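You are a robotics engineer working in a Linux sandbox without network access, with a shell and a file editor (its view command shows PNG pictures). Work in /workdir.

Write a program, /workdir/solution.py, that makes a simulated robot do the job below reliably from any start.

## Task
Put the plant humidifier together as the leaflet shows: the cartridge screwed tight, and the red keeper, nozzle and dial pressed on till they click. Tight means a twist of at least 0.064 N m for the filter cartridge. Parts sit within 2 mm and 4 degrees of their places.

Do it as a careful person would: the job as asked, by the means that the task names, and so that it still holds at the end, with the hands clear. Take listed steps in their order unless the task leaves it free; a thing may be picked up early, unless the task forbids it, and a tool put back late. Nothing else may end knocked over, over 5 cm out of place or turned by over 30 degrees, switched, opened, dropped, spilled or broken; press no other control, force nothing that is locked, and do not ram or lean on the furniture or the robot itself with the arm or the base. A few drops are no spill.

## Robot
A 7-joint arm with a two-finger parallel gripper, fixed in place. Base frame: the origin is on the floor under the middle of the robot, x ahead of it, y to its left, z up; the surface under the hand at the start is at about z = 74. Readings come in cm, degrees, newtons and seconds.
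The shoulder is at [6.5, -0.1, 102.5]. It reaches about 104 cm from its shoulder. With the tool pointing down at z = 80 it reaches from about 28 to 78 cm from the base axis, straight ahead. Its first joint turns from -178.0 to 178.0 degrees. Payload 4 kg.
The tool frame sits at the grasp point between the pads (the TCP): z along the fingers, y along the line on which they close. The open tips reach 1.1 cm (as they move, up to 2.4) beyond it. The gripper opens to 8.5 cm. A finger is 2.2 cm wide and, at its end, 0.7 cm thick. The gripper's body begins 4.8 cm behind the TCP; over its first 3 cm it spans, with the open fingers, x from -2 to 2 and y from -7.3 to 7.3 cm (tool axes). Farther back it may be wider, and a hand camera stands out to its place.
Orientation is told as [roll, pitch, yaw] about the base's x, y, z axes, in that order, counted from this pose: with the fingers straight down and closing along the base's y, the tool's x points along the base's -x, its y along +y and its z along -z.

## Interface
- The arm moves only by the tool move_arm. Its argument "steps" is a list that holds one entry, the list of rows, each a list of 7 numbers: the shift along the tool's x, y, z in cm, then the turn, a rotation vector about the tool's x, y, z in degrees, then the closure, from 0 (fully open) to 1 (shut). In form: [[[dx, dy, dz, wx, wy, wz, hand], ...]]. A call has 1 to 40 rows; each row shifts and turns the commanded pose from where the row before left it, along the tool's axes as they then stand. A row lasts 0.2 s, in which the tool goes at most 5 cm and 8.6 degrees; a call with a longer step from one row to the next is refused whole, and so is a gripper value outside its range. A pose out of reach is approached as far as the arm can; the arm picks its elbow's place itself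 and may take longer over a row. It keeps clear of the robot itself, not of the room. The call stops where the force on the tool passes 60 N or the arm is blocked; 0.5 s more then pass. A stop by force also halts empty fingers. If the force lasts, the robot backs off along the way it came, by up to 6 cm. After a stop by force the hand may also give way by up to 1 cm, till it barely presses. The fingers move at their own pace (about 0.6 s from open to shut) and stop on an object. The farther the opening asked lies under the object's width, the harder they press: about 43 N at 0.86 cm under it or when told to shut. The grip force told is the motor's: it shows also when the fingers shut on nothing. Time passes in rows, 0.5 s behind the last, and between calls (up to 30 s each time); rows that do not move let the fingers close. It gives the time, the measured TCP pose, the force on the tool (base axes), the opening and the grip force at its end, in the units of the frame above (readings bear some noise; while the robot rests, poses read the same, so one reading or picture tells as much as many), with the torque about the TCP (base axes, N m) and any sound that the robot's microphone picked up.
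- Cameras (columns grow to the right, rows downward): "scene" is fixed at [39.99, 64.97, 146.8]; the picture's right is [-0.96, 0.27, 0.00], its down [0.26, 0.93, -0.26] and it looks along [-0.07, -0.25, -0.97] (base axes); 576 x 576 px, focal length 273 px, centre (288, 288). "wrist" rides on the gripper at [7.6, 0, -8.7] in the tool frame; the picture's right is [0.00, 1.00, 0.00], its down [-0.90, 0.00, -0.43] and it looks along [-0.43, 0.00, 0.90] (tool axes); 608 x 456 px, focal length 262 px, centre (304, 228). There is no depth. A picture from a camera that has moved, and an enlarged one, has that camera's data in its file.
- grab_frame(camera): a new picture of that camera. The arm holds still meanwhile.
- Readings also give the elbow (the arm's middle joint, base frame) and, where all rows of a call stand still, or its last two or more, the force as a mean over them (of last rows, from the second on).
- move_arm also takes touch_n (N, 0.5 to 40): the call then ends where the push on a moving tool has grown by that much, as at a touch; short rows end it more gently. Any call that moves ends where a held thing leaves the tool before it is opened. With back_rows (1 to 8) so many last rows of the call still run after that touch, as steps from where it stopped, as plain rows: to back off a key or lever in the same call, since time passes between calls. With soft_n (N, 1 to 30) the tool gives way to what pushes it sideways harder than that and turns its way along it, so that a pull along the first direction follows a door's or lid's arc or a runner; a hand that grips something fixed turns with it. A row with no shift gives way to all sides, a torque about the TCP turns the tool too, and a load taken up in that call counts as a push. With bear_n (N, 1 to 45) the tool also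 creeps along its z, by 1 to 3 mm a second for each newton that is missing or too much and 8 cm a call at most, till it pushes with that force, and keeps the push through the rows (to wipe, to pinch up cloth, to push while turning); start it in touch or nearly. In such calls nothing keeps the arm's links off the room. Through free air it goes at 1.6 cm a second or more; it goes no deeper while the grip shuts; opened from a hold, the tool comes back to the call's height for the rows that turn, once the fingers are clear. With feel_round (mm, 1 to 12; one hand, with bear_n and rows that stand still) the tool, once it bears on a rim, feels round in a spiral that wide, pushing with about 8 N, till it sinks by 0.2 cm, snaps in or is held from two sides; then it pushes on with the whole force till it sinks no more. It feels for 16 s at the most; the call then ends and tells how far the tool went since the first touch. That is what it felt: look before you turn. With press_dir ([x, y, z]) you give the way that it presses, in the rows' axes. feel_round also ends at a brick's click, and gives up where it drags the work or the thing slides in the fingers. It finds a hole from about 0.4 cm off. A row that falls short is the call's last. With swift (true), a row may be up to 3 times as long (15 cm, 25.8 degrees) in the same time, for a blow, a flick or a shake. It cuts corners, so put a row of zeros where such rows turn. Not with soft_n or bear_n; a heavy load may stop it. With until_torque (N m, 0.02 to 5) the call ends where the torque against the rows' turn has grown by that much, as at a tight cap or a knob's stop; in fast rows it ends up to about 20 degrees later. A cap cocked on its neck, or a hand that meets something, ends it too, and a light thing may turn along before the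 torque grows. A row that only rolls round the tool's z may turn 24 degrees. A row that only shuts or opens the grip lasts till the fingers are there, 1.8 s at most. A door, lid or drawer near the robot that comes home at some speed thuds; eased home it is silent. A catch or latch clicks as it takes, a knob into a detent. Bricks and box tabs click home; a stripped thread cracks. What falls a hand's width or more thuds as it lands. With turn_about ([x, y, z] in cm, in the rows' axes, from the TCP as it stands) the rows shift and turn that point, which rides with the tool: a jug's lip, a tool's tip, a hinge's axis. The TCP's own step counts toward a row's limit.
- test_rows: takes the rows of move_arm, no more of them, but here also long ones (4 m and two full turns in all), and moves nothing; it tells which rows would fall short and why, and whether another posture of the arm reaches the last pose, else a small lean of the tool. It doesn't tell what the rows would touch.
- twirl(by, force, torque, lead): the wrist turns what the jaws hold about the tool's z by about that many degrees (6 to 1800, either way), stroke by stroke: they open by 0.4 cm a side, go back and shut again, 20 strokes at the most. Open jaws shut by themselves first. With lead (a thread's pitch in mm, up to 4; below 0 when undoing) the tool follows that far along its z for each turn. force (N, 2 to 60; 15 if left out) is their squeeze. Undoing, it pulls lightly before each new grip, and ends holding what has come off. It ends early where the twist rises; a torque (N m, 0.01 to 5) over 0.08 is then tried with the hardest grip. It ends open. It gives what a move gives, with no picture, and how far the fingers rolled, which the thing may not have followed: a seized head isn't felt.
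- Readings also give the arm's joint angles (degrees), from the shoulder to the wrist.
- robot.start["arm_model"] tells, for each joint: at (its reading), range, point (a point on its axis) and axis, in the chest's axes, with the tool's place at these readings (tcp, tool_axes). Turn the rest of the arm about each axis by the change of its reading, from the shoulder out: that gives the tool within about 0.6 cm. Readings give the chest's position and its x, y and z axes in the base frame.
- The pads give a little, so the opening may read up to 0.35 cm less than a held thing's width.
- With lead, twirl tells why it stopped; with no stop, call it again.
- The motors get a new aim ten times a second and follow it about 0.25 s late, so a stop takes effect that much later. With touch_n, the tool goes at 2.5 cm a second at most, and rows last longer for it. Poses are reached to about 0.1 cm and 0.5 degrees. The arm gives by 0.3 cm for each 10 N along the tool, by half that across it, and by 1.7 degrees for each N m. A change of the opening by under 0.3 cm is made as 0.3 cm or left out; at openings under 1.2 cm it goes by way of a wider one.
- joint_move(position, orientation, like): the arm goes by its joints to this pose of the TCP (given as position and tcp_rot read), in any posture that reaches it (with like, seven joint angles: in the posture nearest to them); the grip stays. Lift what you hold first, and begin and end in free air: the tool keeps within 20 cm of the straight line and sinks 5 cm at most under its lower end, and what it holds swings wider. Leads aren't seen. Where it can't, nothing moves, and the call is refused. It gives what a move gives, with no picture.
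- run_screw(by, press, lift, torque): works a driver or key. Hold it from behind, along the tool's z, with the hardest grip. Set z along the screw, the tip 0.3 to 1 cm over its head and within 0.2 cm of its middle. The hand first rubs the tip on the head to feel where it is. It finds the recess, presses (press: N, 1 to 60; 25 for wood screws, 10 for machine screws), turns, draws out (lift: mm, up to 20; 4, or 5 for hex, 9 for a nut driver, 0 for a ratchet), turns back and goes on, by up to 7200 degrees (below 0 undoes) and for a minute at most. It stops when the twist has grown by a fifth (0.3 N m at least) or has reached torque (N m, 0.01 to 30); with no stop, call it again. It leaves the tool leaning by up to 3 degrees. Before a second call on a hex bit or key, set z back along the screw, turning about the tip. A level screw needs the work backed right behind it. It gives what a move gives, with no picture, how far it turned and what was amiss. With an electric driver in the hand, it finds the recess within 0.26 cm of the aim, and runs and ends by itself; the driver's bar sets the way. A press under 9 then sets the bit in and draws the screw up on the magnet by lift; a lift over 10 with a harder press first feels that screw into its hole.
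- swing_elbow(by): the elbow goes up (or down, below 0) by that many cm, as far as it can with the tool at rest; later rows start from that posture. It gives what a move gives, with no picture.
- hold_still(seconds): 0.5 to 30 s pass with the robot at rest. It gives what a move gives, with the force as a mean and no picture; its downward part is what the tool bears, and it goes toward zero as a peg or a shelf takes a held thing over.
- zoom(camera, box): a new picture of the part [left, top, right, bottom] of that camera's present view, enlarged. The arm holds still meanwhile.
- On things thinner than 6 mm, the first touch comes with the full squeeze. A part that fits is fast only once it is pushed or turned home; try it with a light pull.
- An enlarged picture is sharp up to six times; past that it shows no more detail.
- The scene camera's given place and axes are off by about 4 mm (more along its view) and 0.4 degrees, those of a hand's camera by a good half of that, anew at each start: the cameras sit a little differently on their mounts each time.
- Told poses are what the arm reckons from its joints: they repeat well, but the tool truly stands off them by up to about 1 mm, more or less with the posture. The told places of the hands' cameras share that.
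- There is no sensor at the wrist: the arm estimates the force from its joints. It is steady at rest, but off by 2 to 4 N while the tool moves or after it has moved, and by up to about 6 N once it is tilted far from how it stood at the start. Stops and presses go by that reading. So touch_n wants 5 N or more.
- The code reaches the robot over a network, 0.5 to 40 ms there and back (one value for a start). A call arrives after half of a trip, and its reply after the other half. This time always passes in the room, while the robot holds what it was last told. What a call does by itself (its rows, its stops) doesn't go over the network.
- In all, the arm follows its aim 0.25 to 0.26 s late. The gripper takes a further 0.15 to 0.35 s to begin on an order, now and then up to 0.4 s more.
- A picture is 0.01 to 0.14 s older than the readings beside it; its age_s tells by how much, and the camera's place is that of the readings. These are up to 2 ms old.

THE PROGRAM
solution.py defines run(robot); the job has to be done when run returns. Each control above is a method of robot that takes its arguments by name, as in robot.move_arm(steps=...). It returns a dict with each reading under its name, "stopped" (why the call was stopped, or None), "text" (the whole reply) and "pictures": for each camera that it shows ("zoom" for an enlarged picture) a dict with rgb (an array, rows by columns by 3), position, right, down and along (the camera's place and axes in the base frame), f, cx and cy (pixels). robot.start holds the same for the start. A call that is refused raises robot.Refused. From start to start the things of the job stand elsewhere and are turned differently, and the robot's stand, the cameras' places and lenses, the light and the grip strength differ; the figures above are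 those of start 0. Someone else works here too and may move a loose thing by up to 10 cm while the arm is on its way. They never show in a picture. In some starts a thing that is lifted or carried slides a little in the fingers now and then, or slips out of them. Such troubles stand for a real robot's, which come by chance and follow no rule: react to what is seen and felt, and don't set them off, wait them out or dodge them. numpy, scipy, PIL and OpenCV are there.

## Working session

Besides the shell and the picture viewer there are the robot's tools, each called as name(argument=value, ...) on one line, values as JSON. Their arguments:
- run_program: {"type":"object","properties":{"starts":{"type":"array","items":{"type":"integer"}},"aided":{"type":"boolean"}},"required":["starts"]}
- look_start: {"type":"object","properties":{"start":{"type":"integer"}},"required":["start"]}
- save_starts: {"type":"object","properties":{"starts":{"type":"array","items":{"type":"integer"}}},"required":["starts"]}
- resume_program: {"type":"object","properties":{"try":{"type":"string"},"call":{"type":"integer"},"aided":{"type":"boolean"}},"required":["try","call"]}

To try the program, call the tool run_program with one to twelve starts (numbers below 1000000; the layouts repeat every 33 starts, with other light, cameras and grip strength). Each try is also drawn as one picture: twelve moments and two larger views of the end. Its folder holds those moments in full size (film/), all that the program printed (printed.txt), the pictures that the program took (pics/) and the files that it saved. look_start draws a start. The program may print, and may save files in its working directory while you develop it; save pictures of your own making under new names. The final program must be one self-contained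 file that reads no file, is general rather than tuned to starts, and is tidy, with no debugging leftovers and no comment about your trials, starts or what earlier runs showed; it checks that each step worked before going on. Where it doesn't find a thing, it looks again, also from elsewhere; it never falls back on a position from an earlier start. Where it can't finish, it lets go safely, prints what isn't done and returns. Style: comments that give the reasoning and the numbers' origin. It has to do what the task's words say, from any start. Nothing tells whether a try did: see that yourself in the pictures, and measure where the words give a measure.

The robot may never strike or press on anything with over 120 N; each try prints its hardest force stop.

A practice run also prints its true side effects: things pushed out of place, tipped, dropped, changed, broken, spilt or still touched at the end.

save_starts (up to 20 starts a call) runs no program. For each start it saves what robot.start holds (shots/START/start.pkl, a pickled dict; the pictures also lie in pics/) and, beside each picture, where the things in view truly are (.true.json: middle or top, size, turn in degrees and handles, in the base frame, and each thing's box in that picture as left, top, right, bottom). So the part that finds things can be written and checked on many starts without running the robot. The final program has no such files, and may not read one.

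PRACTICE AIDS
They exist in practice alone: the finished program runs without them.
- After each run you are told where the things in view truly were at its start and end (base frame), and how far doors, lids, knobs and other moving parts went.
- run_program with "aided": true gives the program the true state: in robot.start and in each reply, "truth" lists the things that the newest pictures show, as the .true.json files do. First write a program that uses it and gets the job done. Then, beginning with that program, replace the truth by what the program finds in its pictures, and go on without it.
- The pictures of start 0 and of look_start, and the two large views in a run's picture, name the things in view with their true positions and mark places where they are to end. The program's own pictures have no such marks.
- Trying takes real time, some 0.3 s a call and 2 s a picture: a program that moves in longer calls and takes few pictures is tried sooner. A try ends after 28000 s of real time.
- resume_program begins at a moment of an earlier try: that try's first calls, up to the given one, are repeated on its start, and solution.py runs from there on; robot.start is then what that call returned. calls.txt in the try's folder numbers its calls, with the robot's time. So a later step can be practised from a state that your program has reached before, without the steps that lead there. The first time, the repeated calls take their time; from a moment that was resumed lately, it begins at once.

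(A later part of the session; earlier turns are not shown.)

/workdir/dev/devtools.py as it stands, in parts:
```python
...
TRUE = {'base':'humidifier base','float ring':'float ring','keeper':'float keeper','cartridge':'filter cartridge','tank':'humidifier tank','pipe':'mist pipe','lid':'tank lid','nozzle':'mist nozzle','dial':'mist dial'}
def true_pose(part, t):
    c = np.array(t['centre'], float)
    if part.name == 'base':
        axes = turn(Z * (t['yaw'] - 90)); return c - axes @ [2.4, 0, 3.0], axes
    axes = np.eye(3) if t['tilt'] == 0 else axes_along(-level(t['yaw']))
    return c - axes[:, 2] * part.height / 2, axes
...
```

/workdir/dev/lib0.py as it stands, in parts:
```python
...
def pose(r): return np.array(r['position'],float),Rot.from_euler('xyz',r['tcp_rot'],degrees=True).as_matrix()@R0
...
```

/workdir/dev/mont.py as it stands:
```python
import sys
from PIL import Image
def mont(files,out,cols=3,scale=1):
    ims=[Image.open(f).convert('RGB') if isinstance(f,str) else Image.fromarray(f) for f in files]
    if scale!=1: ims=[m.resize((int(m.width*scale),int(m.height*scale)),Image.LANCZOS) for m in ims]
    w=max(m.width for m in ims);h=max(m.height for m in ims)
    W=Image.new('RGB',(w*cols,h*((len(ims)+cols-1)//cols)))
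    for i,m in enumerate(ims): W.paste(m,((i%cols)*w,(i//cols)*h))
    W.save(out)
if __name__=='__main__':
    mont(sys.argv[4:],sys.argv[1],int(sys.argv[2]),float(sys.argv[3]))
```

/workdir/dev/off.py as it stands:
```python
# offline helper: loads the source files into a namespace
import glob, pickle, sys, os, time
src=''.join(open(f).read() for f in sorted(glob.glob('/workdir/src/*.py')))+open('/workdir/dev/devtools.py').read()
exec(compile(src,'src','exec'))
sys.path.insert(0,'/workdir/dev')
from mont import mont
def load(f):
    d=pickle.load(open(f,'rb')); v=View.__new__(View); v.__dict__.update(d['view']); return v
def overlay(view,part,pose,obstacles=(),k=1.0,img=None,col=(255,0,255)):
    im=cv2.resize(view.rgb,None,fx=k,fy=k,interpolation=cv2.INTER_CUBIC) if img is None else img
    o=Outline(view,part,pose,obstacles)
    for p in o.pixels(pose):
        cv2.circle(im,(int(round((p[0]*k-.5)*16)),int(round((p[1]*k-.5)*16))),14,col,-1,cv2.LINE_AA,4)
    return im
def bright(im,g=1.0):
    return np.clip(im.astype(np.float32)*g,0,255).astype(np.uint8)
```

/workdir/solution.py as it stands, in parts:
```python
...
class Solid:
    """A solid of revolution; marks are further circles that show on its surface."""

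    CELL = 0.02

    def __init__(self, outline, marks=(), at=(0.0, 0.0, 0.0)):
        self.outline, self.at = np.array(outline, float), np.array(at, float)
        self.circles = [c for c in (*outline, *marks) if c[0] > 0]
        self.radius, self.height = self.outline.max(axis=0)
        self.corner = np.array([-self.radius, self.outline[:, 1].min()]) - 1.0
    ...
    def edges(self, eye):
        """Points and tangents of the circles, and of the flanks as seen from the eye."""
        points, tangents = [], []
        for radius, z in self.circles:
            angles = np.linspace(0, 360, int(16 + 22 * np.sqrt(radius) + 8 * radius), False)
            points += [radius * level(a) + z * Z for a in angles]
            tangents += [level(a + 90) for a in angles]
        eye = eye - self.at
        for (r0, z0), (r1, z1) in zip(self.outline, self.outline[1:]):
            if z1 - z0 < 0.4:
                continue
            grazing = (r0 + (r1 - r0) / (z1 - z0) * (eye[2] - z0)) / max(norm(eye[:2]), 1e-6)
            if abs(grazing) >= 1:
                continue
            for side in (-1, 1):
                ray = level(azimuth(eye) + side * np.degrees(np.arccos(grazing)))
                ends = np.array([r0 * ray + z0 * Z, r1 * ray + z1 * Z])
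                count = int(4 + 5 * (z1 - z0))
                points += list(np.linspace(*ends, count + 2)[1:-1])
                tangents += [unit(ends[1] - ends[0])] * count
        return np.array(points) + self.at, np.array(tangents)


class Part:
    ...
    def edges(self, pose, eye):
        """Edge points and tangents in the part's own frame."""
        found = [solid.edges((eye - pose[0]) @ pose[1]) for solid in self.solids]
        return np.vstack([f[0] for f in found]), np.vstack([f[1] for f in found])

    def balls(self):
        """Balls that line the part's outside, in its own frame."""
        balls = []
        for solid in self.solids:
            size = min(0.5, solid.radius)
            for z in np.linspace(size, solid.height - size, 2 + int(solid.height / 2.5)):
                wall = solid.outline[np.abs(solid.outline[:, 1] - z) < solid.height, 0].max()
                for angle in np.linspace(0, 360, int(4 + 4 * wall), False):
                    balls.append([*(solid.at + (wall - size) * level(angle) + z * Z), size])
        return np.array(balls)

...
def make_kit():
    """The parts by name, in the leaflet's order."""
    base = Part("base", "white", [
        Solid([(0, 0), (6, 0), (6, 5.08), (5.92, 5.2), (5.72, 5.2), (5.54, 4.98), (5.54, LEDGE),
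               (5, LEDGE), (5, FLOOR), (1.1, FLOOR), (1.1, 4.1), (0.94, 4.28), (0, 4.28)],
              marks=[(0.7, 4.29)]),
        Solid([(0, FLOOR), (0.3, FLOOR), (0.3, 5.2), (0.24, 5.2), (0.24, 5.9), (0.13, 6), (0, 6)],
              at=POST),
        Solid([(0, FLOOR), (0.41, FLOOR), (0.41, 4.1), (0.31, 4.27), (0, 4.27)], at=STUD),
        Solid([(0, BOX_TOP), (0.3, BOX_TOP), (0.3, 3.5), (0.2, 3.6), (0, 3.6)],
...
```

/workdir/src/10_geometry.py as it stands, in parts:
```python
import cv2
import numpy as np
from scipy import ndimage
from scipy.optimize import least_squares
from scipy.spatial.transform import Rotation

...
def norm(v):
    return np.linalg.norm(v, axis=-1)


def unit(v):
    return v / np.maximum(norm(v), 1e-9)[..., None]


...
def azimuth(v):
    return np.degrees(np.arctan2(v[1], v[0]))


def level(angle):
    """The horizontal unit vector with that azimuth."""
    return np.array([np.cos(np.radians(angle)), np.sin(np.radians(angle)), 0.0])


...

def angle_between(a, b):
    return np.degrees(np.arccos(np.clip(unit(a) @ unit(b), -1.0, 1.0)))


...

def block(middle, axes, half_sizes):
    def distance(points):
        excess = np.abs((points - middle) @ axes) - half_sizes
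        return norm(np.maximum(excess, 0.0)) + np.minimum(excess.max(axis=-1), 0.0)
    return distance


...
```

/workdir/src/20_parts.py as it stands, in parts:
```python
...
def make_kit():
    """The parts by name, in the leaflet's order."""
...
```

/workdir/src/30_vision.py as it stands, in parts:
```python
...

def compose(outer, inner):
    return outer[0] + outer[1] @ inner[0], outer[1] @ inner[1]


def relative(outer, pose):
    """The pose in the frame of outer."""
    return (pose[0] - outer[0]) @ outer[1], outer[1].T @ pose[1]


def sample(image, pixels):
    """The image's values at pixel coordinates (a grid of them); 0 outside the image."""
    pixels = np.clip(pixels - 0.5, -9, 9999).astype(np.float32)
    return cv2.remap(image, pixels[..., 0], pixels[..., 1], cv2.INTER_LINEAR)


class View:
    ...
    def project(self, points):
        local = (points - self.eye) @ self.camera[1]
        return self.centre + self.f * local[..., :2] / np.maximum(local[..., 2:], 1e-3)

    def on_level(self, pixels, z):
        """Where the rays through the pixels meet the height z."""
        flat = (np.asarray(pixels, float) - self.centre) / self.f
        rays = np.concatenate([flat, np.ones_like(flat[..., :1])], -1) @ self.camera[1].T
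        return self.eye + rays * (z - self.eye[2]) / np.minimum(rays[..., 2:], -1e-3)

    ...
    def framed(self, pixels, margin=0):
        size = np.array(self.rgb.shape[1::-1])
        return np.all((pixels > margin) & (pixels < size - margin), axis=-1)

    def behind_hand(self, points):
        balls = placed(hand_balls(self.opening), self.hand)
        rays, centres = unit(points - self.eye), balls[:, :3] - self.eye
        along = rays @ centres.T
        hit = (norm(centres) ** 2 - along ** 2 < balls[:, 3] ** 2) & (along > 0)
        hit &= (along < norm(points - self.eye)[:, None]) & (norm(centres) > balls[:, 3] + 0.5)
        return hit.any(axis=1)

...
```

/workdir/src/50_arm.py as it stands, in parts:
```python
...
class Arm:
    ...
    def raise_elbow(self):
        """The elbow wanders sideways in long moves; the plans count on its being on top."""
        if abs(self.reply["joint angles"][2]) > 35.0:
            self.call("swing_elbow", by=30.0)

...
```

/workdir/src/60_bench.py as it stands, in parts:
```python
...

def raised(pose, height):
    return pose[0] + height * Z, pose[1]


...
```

View /workdir/v/a.png

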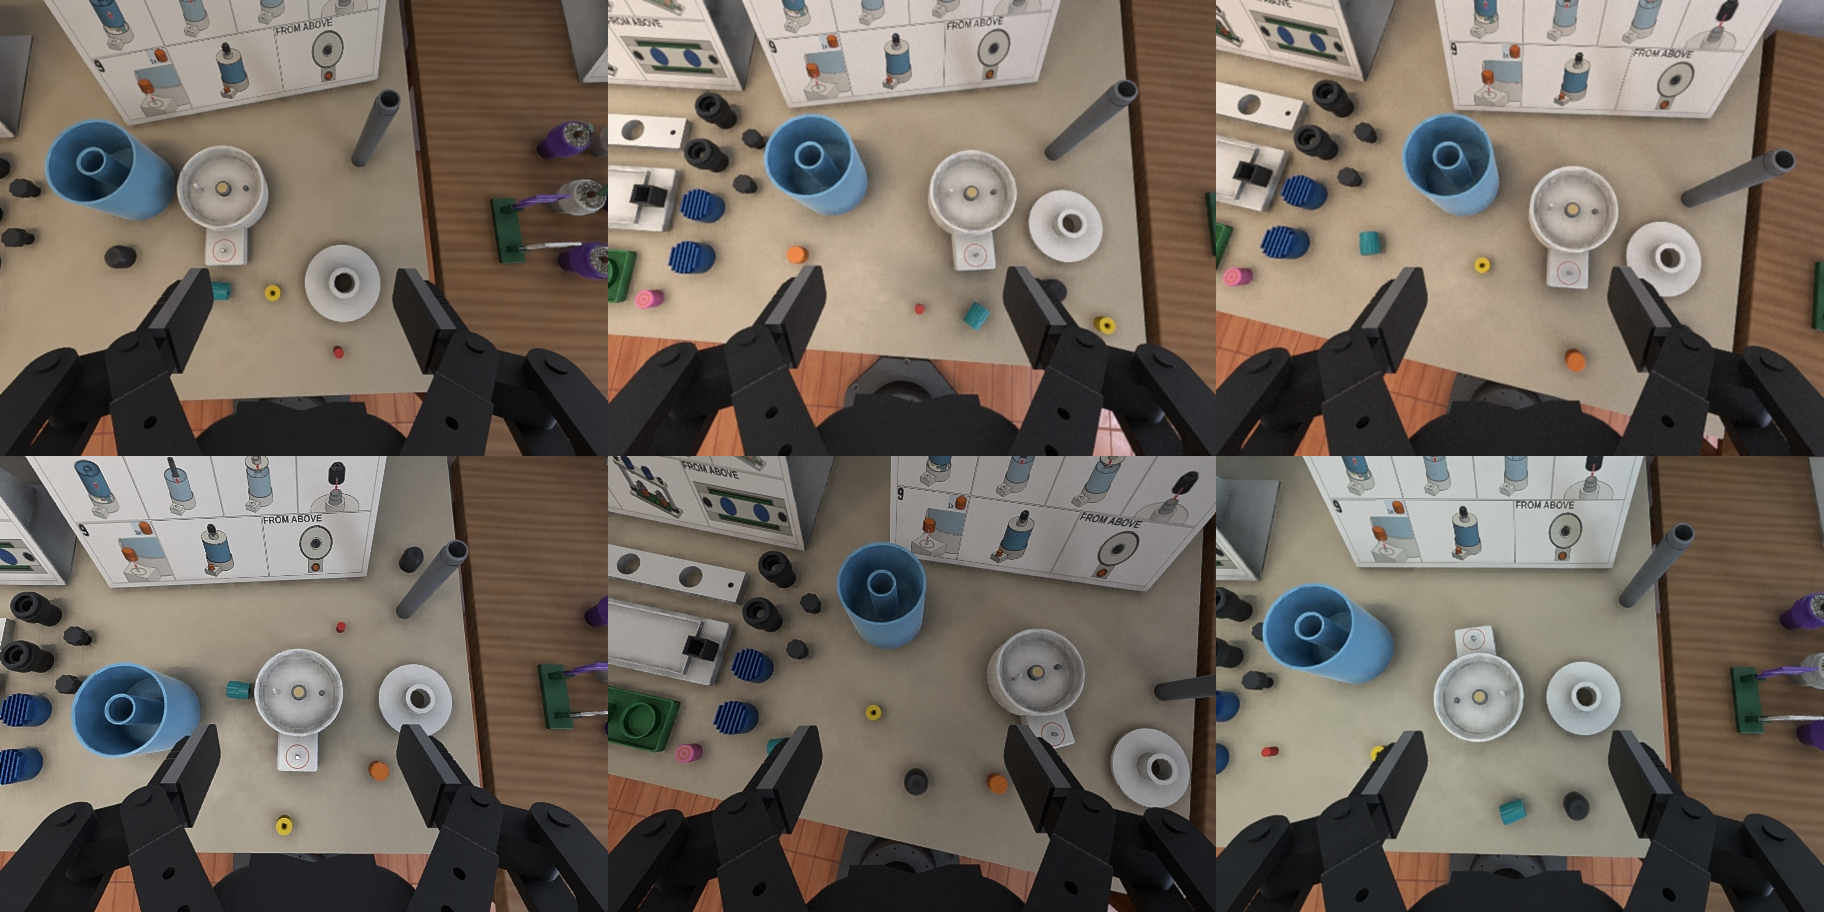

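```bash
cd /workdir && cat > dev/t_col.py <<'E'
exec(open('/workdir/dev/off.py').read())
kit=make_kit()
def feat(rgb):
    L=np.log(cv2.GaussianBlur(rgb.astype(np.float32),(0,0),1.0)+8)
    return np.dstack([L[...,0]-L[...,1],L[...,2]-L[...,1],L.mean(2)])
def sil(v,p,pose):
    m=np.zeros(v.rgb.shape[:2],np.uint8); s=p.solids[0]
    pts=np.array([r*level(a)+z*Z for r,z in s.outline for a in range(0,360,20)])
    cv2.fillConvexPoly(m,cv2.convexHull(np.rint(v.project(pose[0]+pts@pose[1].T)).astype(np.int32)),1); return m
res={n:[] for n in kit}; tab=[]
for d in sorted(glob.glob('runs/014_start*'))+glob.glob('runs/006_start*'):
    if not os.path.exists(d+'/truth.pkl'): continue
    T=pickle.load(open(d+'/truth.pkl','rb'))
    for n,p in kit.items(): p.pose=true_pose(p,T[TRUE[n]])
    row=[]
    for f in sorted(glob.glob(d+'/k*survey.pkl')):
        v=load(f); F=feat(v.rgb); S={n:sil(v,p,p.pose) for n,p in kit.items()}
        hand=np.zeros(v.rgb.shape[:2],np.uint8)
        g=np.stack(np.meshgrid(np.arange(0,608,4),np.arange(0,456,4)),-1).reshape(-1,2)
        hand=cv2.resize(v.behind_hand(v.on_level(g,74)).reshape(114,152).astype(np.uint8),(608,456),interpolation=0)
        hand=cv2.dilate(hand,np.ones((9,9)))
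        al=np.max(list(S.values()),axis=0)
        ring=(cv2.dilate(np.max([S[n] for n in S if n!='pipe'],axis=0),np.ones((41,41)))>0)&(cv2.dilate(al,np.ones((15,15)))==0)&(hand==0)
        if ring.sum()<2000: continue
        t=np.median(F[ring],axis=0); tab.append(t); row.append(t)
        for n in kit:
            m=cv2.erode(S[n],np.ones((3,3)))>0
            if m.sum()<20 or (hand[m]>0).mean()>.02 or not v.framed(v.project(kit[n].middle),20): continue
            res[n].append(np.percentile(F[m]-t,[15,50,85],axis=0).T.ravel())
    print(d[5:],*row)
for n in kit:
    a=np.array(res[n]); print(n,len(a)); print('  lo',np.percentile(a,3,axis=0),'\n  md',np.median(a,axis=0),'\n  hi',np.percentile(a,97,axis=0))
E
python3 dev/t_col.py
```

```text
014_start1 [ 0.04 -0.09  4.84] [ 0.04 -0.09  4.77] [ 0.04 -0.08  4.83] [ 0.03 -0.08  4.87] [ 0.03 -0.07  4.87]
014_start11 [ 0.1  -0.13  4.87] [ 0.1  -0.12  4.89] [ 0.09 -0.12  4.86] [ 0.09 -0.12  4.94] [ 0.09 -0.12  4.77]
014_start2 [ 0.11 -0.17  4.95] [ 0.11 -0.17  4.91] [ 0.11 -0.16  4.9 ] [ 0.1  -0.15  4.95] [ 0.1  -0.15  4.99]
014_start5 [ 0.1  -0.15  5.  ] [ 0.09 -0.13  5.04] [ 0.09 -0.13  5.02] [ 0.09 -0.13  5.02] [ 0.08 -0.12  5.12]
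014_start6 [ 0.11 -0.15  5.05] [ 0.11 -0.15  5.04] [ 0.1  -0.14  5.06] [ 0.1  -0.14  5.02]
014_start7 [ 0.07 -0.13  4.93] [ 0.06 -0.1   4.94] [ 0.06 -0.1   4.97] [ 0.06 -0.1   4.86] [ 0.06 -0.1   4.84]
014_start8 [ 0.08 -0.13  4.72] [ 0.08 -0.12  4.68] [ 0.08 -0.12  4.65] [ 0.08 -0.11  4.75] [ 0.08 -0.11  4.77]
014_start9 [ 0.03 -0.13  5.  ] [ 0.03 -0.12  4.87] [ 0.02 -0.12  4.99] [ 0.02 -0.11  4.93] [ 0.02 -0.11  4.95]
006_start1 [ 0.02 -0.07  4.9 ] [ 0.03 -0.08  4.86] [ 0.04 -0.08  4.92] [ 0.03 -0.08  4.95] [ 0.03 -0.08  4.89]
006_start4 [ 0.05 -0.09  5.07] [ 0.05 -0.09  5.02] [ 0.05 -0.09  5.01] [ 0.05 -0.09  5.11] [ 0.05 -0.09  5.07]
base 31
  lo [-0.1  -0.06 -0.05  0.06  0.09  0.1  -0.21  0.04  0.17] 
  md [-0.07 -0.05 -0.04  0.08  0.1   0.12 -0.08  0.08  0.21] 
  hi [-0.06 -0.05 -0.03  0.09  0.11  0.16 -0.03  0.14  0.26]
float ring 17
  lo [ 0.04  0.06  0.07 -1.07 -0.96 -0.7  -0.91 -0.35 -0.2 ] 
  md [ 0.06  0.07  0.09 -1.02 -0.89 -0.54 -0.49 -0.2  -0.09] 
  hi [ 0.07  0.08  0.1  -0.93 -0.79 -0.21 -0.36 -0.1  -0.03]
keeper 25
  lo [-0.25  0.11  0.59 -0.05 -0.02  0.03 -1.06 -0.62 -0.5 ] 
  md [ 0.33  0.69  0.88 -0.01  0.03  0.07 -0.68 -0.5  -0.26] 
  hi [ 0.54  0.82  0.94  0.03  0.13  0.29 -0.4  -0.08  0.01]
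cartridge 20
  lo [-1.   -0.93 -0.63  0.08  0.14  0.15 -0.74 -0.54 -0.47] 
  md [-0.93 -0.83 -0.47  0.11  0.16  0.19 -0.55 -0.44 -0.32] 
  hi [-0.85 -0.57 -0.17  0.16  0.19  0.29 -0.43 -0.35 -0.04]
tank 28
  lo [-0.6  -0.48 -0.39  0.25  0.3   0.36 -0.98 -0.64 -0.17] 
  md [-0.54 -0.46 -0.36  0.29  0.33  0.4  -0.9  -0.5  -0.06] 
  hi [-0.49 -0.42 -0.3   0.31  0.37  0.44 -0.8  -0.19  0.01]
pipe 26
  lo [-0.13 -0.11 -0.07  0.09  0.13  0.16 -0.8  -0.62 -0.55] 
  md [-0.1  -0.08 -0.05  0.11  0.16  0.2  -0.71 -0.53 -0.45] 
  hi [-0.08 -0.07 -0.04  0.15  0.2   0.23 -0.51 -0.42 -0.35]
lid 23
  lo [-0.1  -0.08 -0.07  0.09  0.11  0.12 -0.01  0.2   0.26] 
  md [-0.08 -0.07 -0.06  0.11  0.12  0.13  0.07  0.25  0.3 ] 
  hi [-0.07 -0.06 -0.05  0.12  0.14  0.15  0.14  0.32  0.38]
nozzle 24
  lo [-0.13 -0.1  -0.07  0.03  0.1   0.13 -1.37 -1.1  -0.94] 
  md [-0.09 -0.06 -0.02  0.06  0.14  0.19 -1.13 -0.97 -0.76] 
  hi [-0.05 -0.03  0.01  0.17  0.2   0.22 -0.79 -0.62 -0.14]
dial 19
  lo [ 0.3   0.42  0.42 -0.65 -0.58 -0.42 -0.79 -0.43 -0.37] 
  md [ 0.35  0.45  0.46 -0.52 -0.48 -0.29 -0.47 -0.27 -0.23] 
  hi [ 0.42  0.49  0.52 -0.41 -0.39 -0.22 -0.2  -0.11 -0.09]
```

```bash
cd /workdir
cp -r src dev/src_v1 && cat > src/20_parts.py <<'E'


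# --------------------------------------------------------------------------
# The kit. Every part is turned about its own z, with z = 0 at its foot. The
# outlines (radius, height) were measured in pictures of the parts.
# --------------------------------------------------------------------------

def circle(radius, z, count):
    return np.array([radius * level(a) + z * Z for a in np.linspace(0, 360, int(count), False)])


class Solid:
    """A solid of revolution; marks are further circles that show on its surface."""

    CELL = 0.02

    def __init__(self, outline, marks=(), at=(0.0, 0.0, 0.0)):
        self.outline, self.at = np.array(outline, float), np.array(at, float)
        self.circles = [c for c in (*outline, *marks) if c[0] > 0]
        self.radius, self.height = self.outline.max(axis=0)
        self.corner = np.array([-self.radius, self.outline[:, 1].min()]) - 1.0
        size = (np.array([self.radius, self.height]) + 1.0 - self.corner) / self.CELL
        filled = np.zeros(size[::-1].astype(int) + 1, np.uint8)
        for side in (1, -1):
            corners = np.rint((self.outline * [side, 1] - self.corner) / self.CELL)
            cv2.fillPoly(filled, [corners.astype(np.int32)], 1)
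        self.field = self.CELL * (ndimage.distance_transform_edt(1 - filled)
                                  - ndimage.distance_transform_edt(filled))

    def distance(self, points):
        points = points - self.at
        cell = (np.stack([norm(points[..., :2]), points[..., 2]], -1) - self.corner) / self.CELL
        known = np.clip(cell, 0, np.array(self.field.shape[::-1]) - 1)
        index = np.rint(known).astype(int)
        return self.field[index[..., 1], index[..., 0]] + self.CELL * norm(cell - known)

    def filling(self, count):
        """Points spread through the material."""
        spread = np.random.default_rng(0).uniform([-1, -1, 0], 1, (30 * count, 3))
        points = self.at + spread * [self.radius, self.radius, self.height]
        return points[self.distance(points) < -0.08][:count]

    def edges(self, eye):
        """Points and tangents of the circles, and of the flanks as seen from the eye."""
        points = [p for r, z in self.circles for p in circle(r, z, 16 + 22 * np.sqrt(r) + 8 * r)]
        tangents = list(unit(np.cross(Z, points)))
        eye = eye - self.at
        for (r0, z0), (r1, z1) in zip(self.outline, self.outline[1:]):
            if z1 - z0 < 0.4:
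                continue
            grazing = (r0 + (r1 - r0) / (z1 - z0) * (eye[2] - z0)) / max(norm(eye[:2]), 1e-6)
            if abs(grazing) >= 1:
                continue
            for side in (-1, 1):
                ray = level(azimuth(eye) + side * np.degrees(np.arccos(grazing)))
                ends = np.array([r0 * ray + z0 * Z, r1 * ray + z1 * Z])
                count = int(4 + 5 * (z1 - z0))
                points += list(np.linspace(*ends, count + 2)[1:-1])
                tangents += [unit(ends[1] - ends[0])] * count
        return np.array(points) + self.at, np.array(tangents)


class Part:
    """A part's shape and what is known of it."""

    def __init__(self, name, colour, solids, waist, tips_at, boxes=()):
        self.name, self.colour, self.solids, self.boxes = name, colour, solids, boxes
        self.waist, self.tips_at = waist, tips_at    # gripped at this width, down to this height
        self.radius, self.height = solids[0].radius, solids[0].height
        self.core = solids[0].filling(80)
        self.halo = np.vstack([circle(self.radius + 1.0, share * self.height, 16)
                               for share in (0.15, 0.5, 0.85)])
        self.balls = self.lining()
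        self.pose = None         # None while it is lost or in the hand
        self.last_seen = None    # where to begin looking for it then
        self.tumbled = False     # it may lie any way up
        self.host, self.seated, self.done = None, False, False

    def goes_on(self, host, place, depth, fastening, drop=0.0):
        self.host, self.place, self.depth = host, place, depth
        self.fastening, self.drop = fastening, drop

    def lining(self):
        """Balls that line the part's outside, in its own frame."""
        balls = []
        for solid in self.solids:
            size = min(0.5, solid.radius)
            low = solid.outline[:, 1].min()
            for z in np.linspace(low + size, solid.height - size, 2 + int(solid.height / 2.5)):
                ring = solid.at + circle(solid.radius - size, z, 4 + 4 * solid.radius)
                balls += [[*point, size] for point in ring]
        for middle, half_sizes in self.boxes:
            balls += [[*(middle + (half_sizes - 0.5) * signs), 0.5]
                      for signs in product((-1, 0, 1), repeat=3)]
        return np.array(balls)

    def obstacle(self, pose=None):
        foot, axes = pose or self.pose
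        pieces = [solid.distance for solid in self.solids] + [block(*box) for box in self.boxes]
        return lambda points: np.min([piece((points - foot) @ axes) for piece in pieces], axis=0)

    def edges(self, pose, eye):
        """Edge points and tangents in the part's own frame."""
        found = [solid.edges((eye - pose[0]) @ pose[1]) for solid in self.solids]
        return np.vstack([f[0] for f in found]), np.vstack([f[1] for f in found])

    def point(self, local):
        return self.pose[0] + self.pose[1] @ np.asarray(local, float)

    def centred(self, middle, axes):
        """The pose with those axes that has the part's middle there."""
        return middle - axes[:, 2] * self.height / 2, axes

    def lose(self, where):
        self.pose, self.last_seen, self.seated = None, where, False

    @property
    def seat(self):
        return self.host.point(self.place)

    @property
    def middle(self):
        return self.point(Z * self.height / 2)

    @property
    def axis(self):
        return self.pose[1][:, 2]

    @property
    def lying(self):
        return abs(self.axis[2]) < 0.5


# Places in the base's frame, whose x points at the control box.
FLOOR, LEDGE, BOX_TOP = 3.4, 4.4, 2.7
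POST = np.array([0.0, -3.2, 0.0])
STUD = np.array([0.0, 3.2, 0.0])
SPINDLE = np.array([8.9, 0.0, 0.0])
CONTROL_BOX = np.array([[8.2, 0.0, BOX_TOP / 2], [2.6, 2.4, BOX_TOP / 2]])    # middle, half sizes


def make_kit():
    """The parts by name, in the leaflet's order."""
    base = Part("base", "white", [
        Solid([(0, 0), (6, 0), (6, 5.17), (5.92, 5.29), (5.72, 5.29), (5.54, 5.07), (5.54, LEDGE),
               (5, LEDGE), (5, FLOOR), (1.1, FLOOR), (1.1, 4.19), (0.94, 4.37), (0, 4.37)],
              marks=[(0.7, 4.38)]),
        Solid([(0, FLOOR), (0.3, FLOOR), (0.3, 5.2), (0.24, 5.2), (0.24, 5.9), (0.13, 6), (0, 6)],
              at=POST),
        Solid([(0, FLOOR), (0.41, FLOOR), (0.41, 4.19), (0.31, 4.36), (0, 4.36)], at=STUD),
        Solid([(0, BOX_TOP), (0.3, BOX_TOP), (0.3, 3.6), (0.2, 3.7), (0, 3.7)],
              marks=[(1.5, BOX_TOP), (1.64, BOX_TOP)], at=SPINDLE)], 2.2, 3.65, [CONTROL_BOX])
    ring = Part("float ring", "yellow", [Solid(
        [(0.5, 0), (1.1, 0), (1.1, 1.4), (0.5, 1.4), (0.38, 1.28), (0.38, 0.12)])], 2.2, 0.4)
    keeper = Part("keeper", "red", [Solid(
        [(0.35, 0), (0.7, 0), (0.7, 1.3), (0.6, 1.4), (0, 1.4), (0, 0.9), (0.25, 0.9),
         (0.25, 0.1)])], 1.4, 0.35)
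    cartridge = Part("cartridge", "teal", [Solid(
        [(0.57, 0), (1.25, 0), (1.25, 1.35), (1.29, 1.35), (1.29, 3.08), (1.17, 3.2), (0, 3.2),
         (0, 1.1), (0.42, 1.1), (0.42, 0.15)])], 2.6, 2.15)
    tank = Part("tank", "blue", [Solid(
        [(1.45, 2.6), (5.1, 2.6), (5.1, 0), (5.5, 0), (5.5, 10), (5.22, 10), (5.09, 9.85),
         (5.09, 3), (1.77, 3), (1.77, 10), (1.57, 10), (1.45, 9.85)])], 3.55, 7.8)
    pipe = Part("pipe", "grey", [Solid(
        [(0.97, 0), (1.38, 0), (1.38, 14.1), (1.25, 14.1), (1.25, 14.88), (1.14, 15),
         (0.97, 15)])], 2.76, 11.8)
    lid = Part("lid", "white", [Solid(
        [(1.48, 0.7), (4.8, 0.7), (4.8, 0), (5.05, 0), (5.05, 0.7), (5.5, 0.7), (5.5, 1.1),
         (2.1, 1.1), (2.1, 2.8), (1.48, 2.8)])], 4.2, 1.4)
    nozzle = Part("nozzle", "black", [Solid(
        [(1.4, 0), (1.7, 0), (1.7, 2), (1.15, 2.7), (0, 2.7), (0, 1), (1.27, 1),
         (1.27, 0.12)])], 3.4, 0.4)
    dial = Part("dial", "orange", [Solid(
        [(0.42, 0), (1.26, 0), (1.26, 1.68), (1.14, 1.8), (0, 1.8), (0, 1.1), (0.31, 1.1),
         (0.31, 0.1)])], 2.6, 0.4)

    # What each part goes on, where its foot ends up in that part's frame, how far above
    # that it first meets it, and how it is fastened. The fingers have no room between the
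    # base's boss and ledge, so the ring slides down the last bit of its post by itself.
    ring.goes_on(base, POST + FLOOR * Z, 2.6, "laid", drop=0.8)
    keeper.goes_on(base, POST + 5.2 * Z, 0.8, "pressed")
    cartridge.goes_on(base, STUD + FLOOR * Z, 1.0, "screwed")
    tank.goes_on(base, LEDGE * Z, 0.9, "laid")
    pipe.goes_on(tank, (FLOOR - LEDGE) * Z, 11.0, "laid")
    lid.goes_on(tank, 9.3 * Z, 4.0, "laid")
    nozzle.goes_on(pipe, 14.1 * Z, 0.9, "pressed")
    dial.goes_on(base, SPINDLE + 2.85 * Z, 0.85, "pressed")
    cartridge.tumbled = True    # the leaflet's other parts stand; this one comes on its side
    return {part.name: part
            for part in (base, ring, keeper, cartridge, tank, pipe, lid, nozzle, dial)}
E
python3 - <<'E'
import re
p='/workdir/src/10_geometry.py'; s=open(p).read()
s=s.replace("import cv2\n","from itertools import product\n\nimport cv2\n",1).replace("from scipy.optimize import least_squares\n","")
s=s.replace('''def block(middle, axes, half_sizes):
    def distance(points):
        excess = np.abs((points - middle) @ axes) - half_sizes''','''def block(middle, half_sizes):
    def distance(points):
        excess = np.abs(points - middle) - half_sizes''')
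s=s.replace('''def angle_between(a, b):''','''def compose(outer, inner):
    return outer[0] + outer[1] @ inner[0], outer[1] @ inner[1]


def relative(outer, pose):
    """The pose in the frame of outer."""
    return (pose[0] - outer[0]) @ outer[1], outer[1].T @ pose[1]


def raised(pose, height):
    return pose[0] + height * Z, pose[1]


def angle_between(a, b):''')
open(p,'w').write(s)
p='/workdir/src/30_vision.py'; s=open(p).read()
a=s.index('def compose'); b=s.index('def sample'); s=s[:a]+s[b:]
open(p,'w').write(s)
p='/workdir/src/60_bench.py'; s=open(p).read()
a=s.index('def raised'); b=s.index('# ----',a); s=s[:a]+s[b:]
open(p,'w').write(s)
E
grep -n "lid" dev/e5.py | head; grep -n "released lid" -B6 runs/010_start0/printed.txt
```

```text
121:        host = self.kit['pipe'] if part.name == 'lid' else part.host
135:        lift = (.8 if part.name == 'float ring' else -3 if part.name in ('pipe','lid') else -.3)
178:        if pose is None and part.name in ('pipe', 'lid', 'tank'):
73-bring lid 0.17 -0.04
74-  peek 8 0 0
75-  grip lid [ 0.   -0.02  3.66] change [ 0.   -0.06  0.01] [ 0.03 -0.03 -0.  ] 0.66 w 4.21
76-  measure pipe [-0.06 -0.07  0.  ] [0. 0. 0.] 0.87 vs truth [0.05 0.06 0.09]
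77-  above [-0.03  0.01  8.01] [ 0.  -1.3  0.3]
78-  down [-0.03 -0.01  0.01] [0.9 0.9 0.4] True
79:  released lid [87.7, 90.5] tilt 0 [-0.08 -0.   13.7 ] base [37.34 52.44 74.  ] -50.00
```

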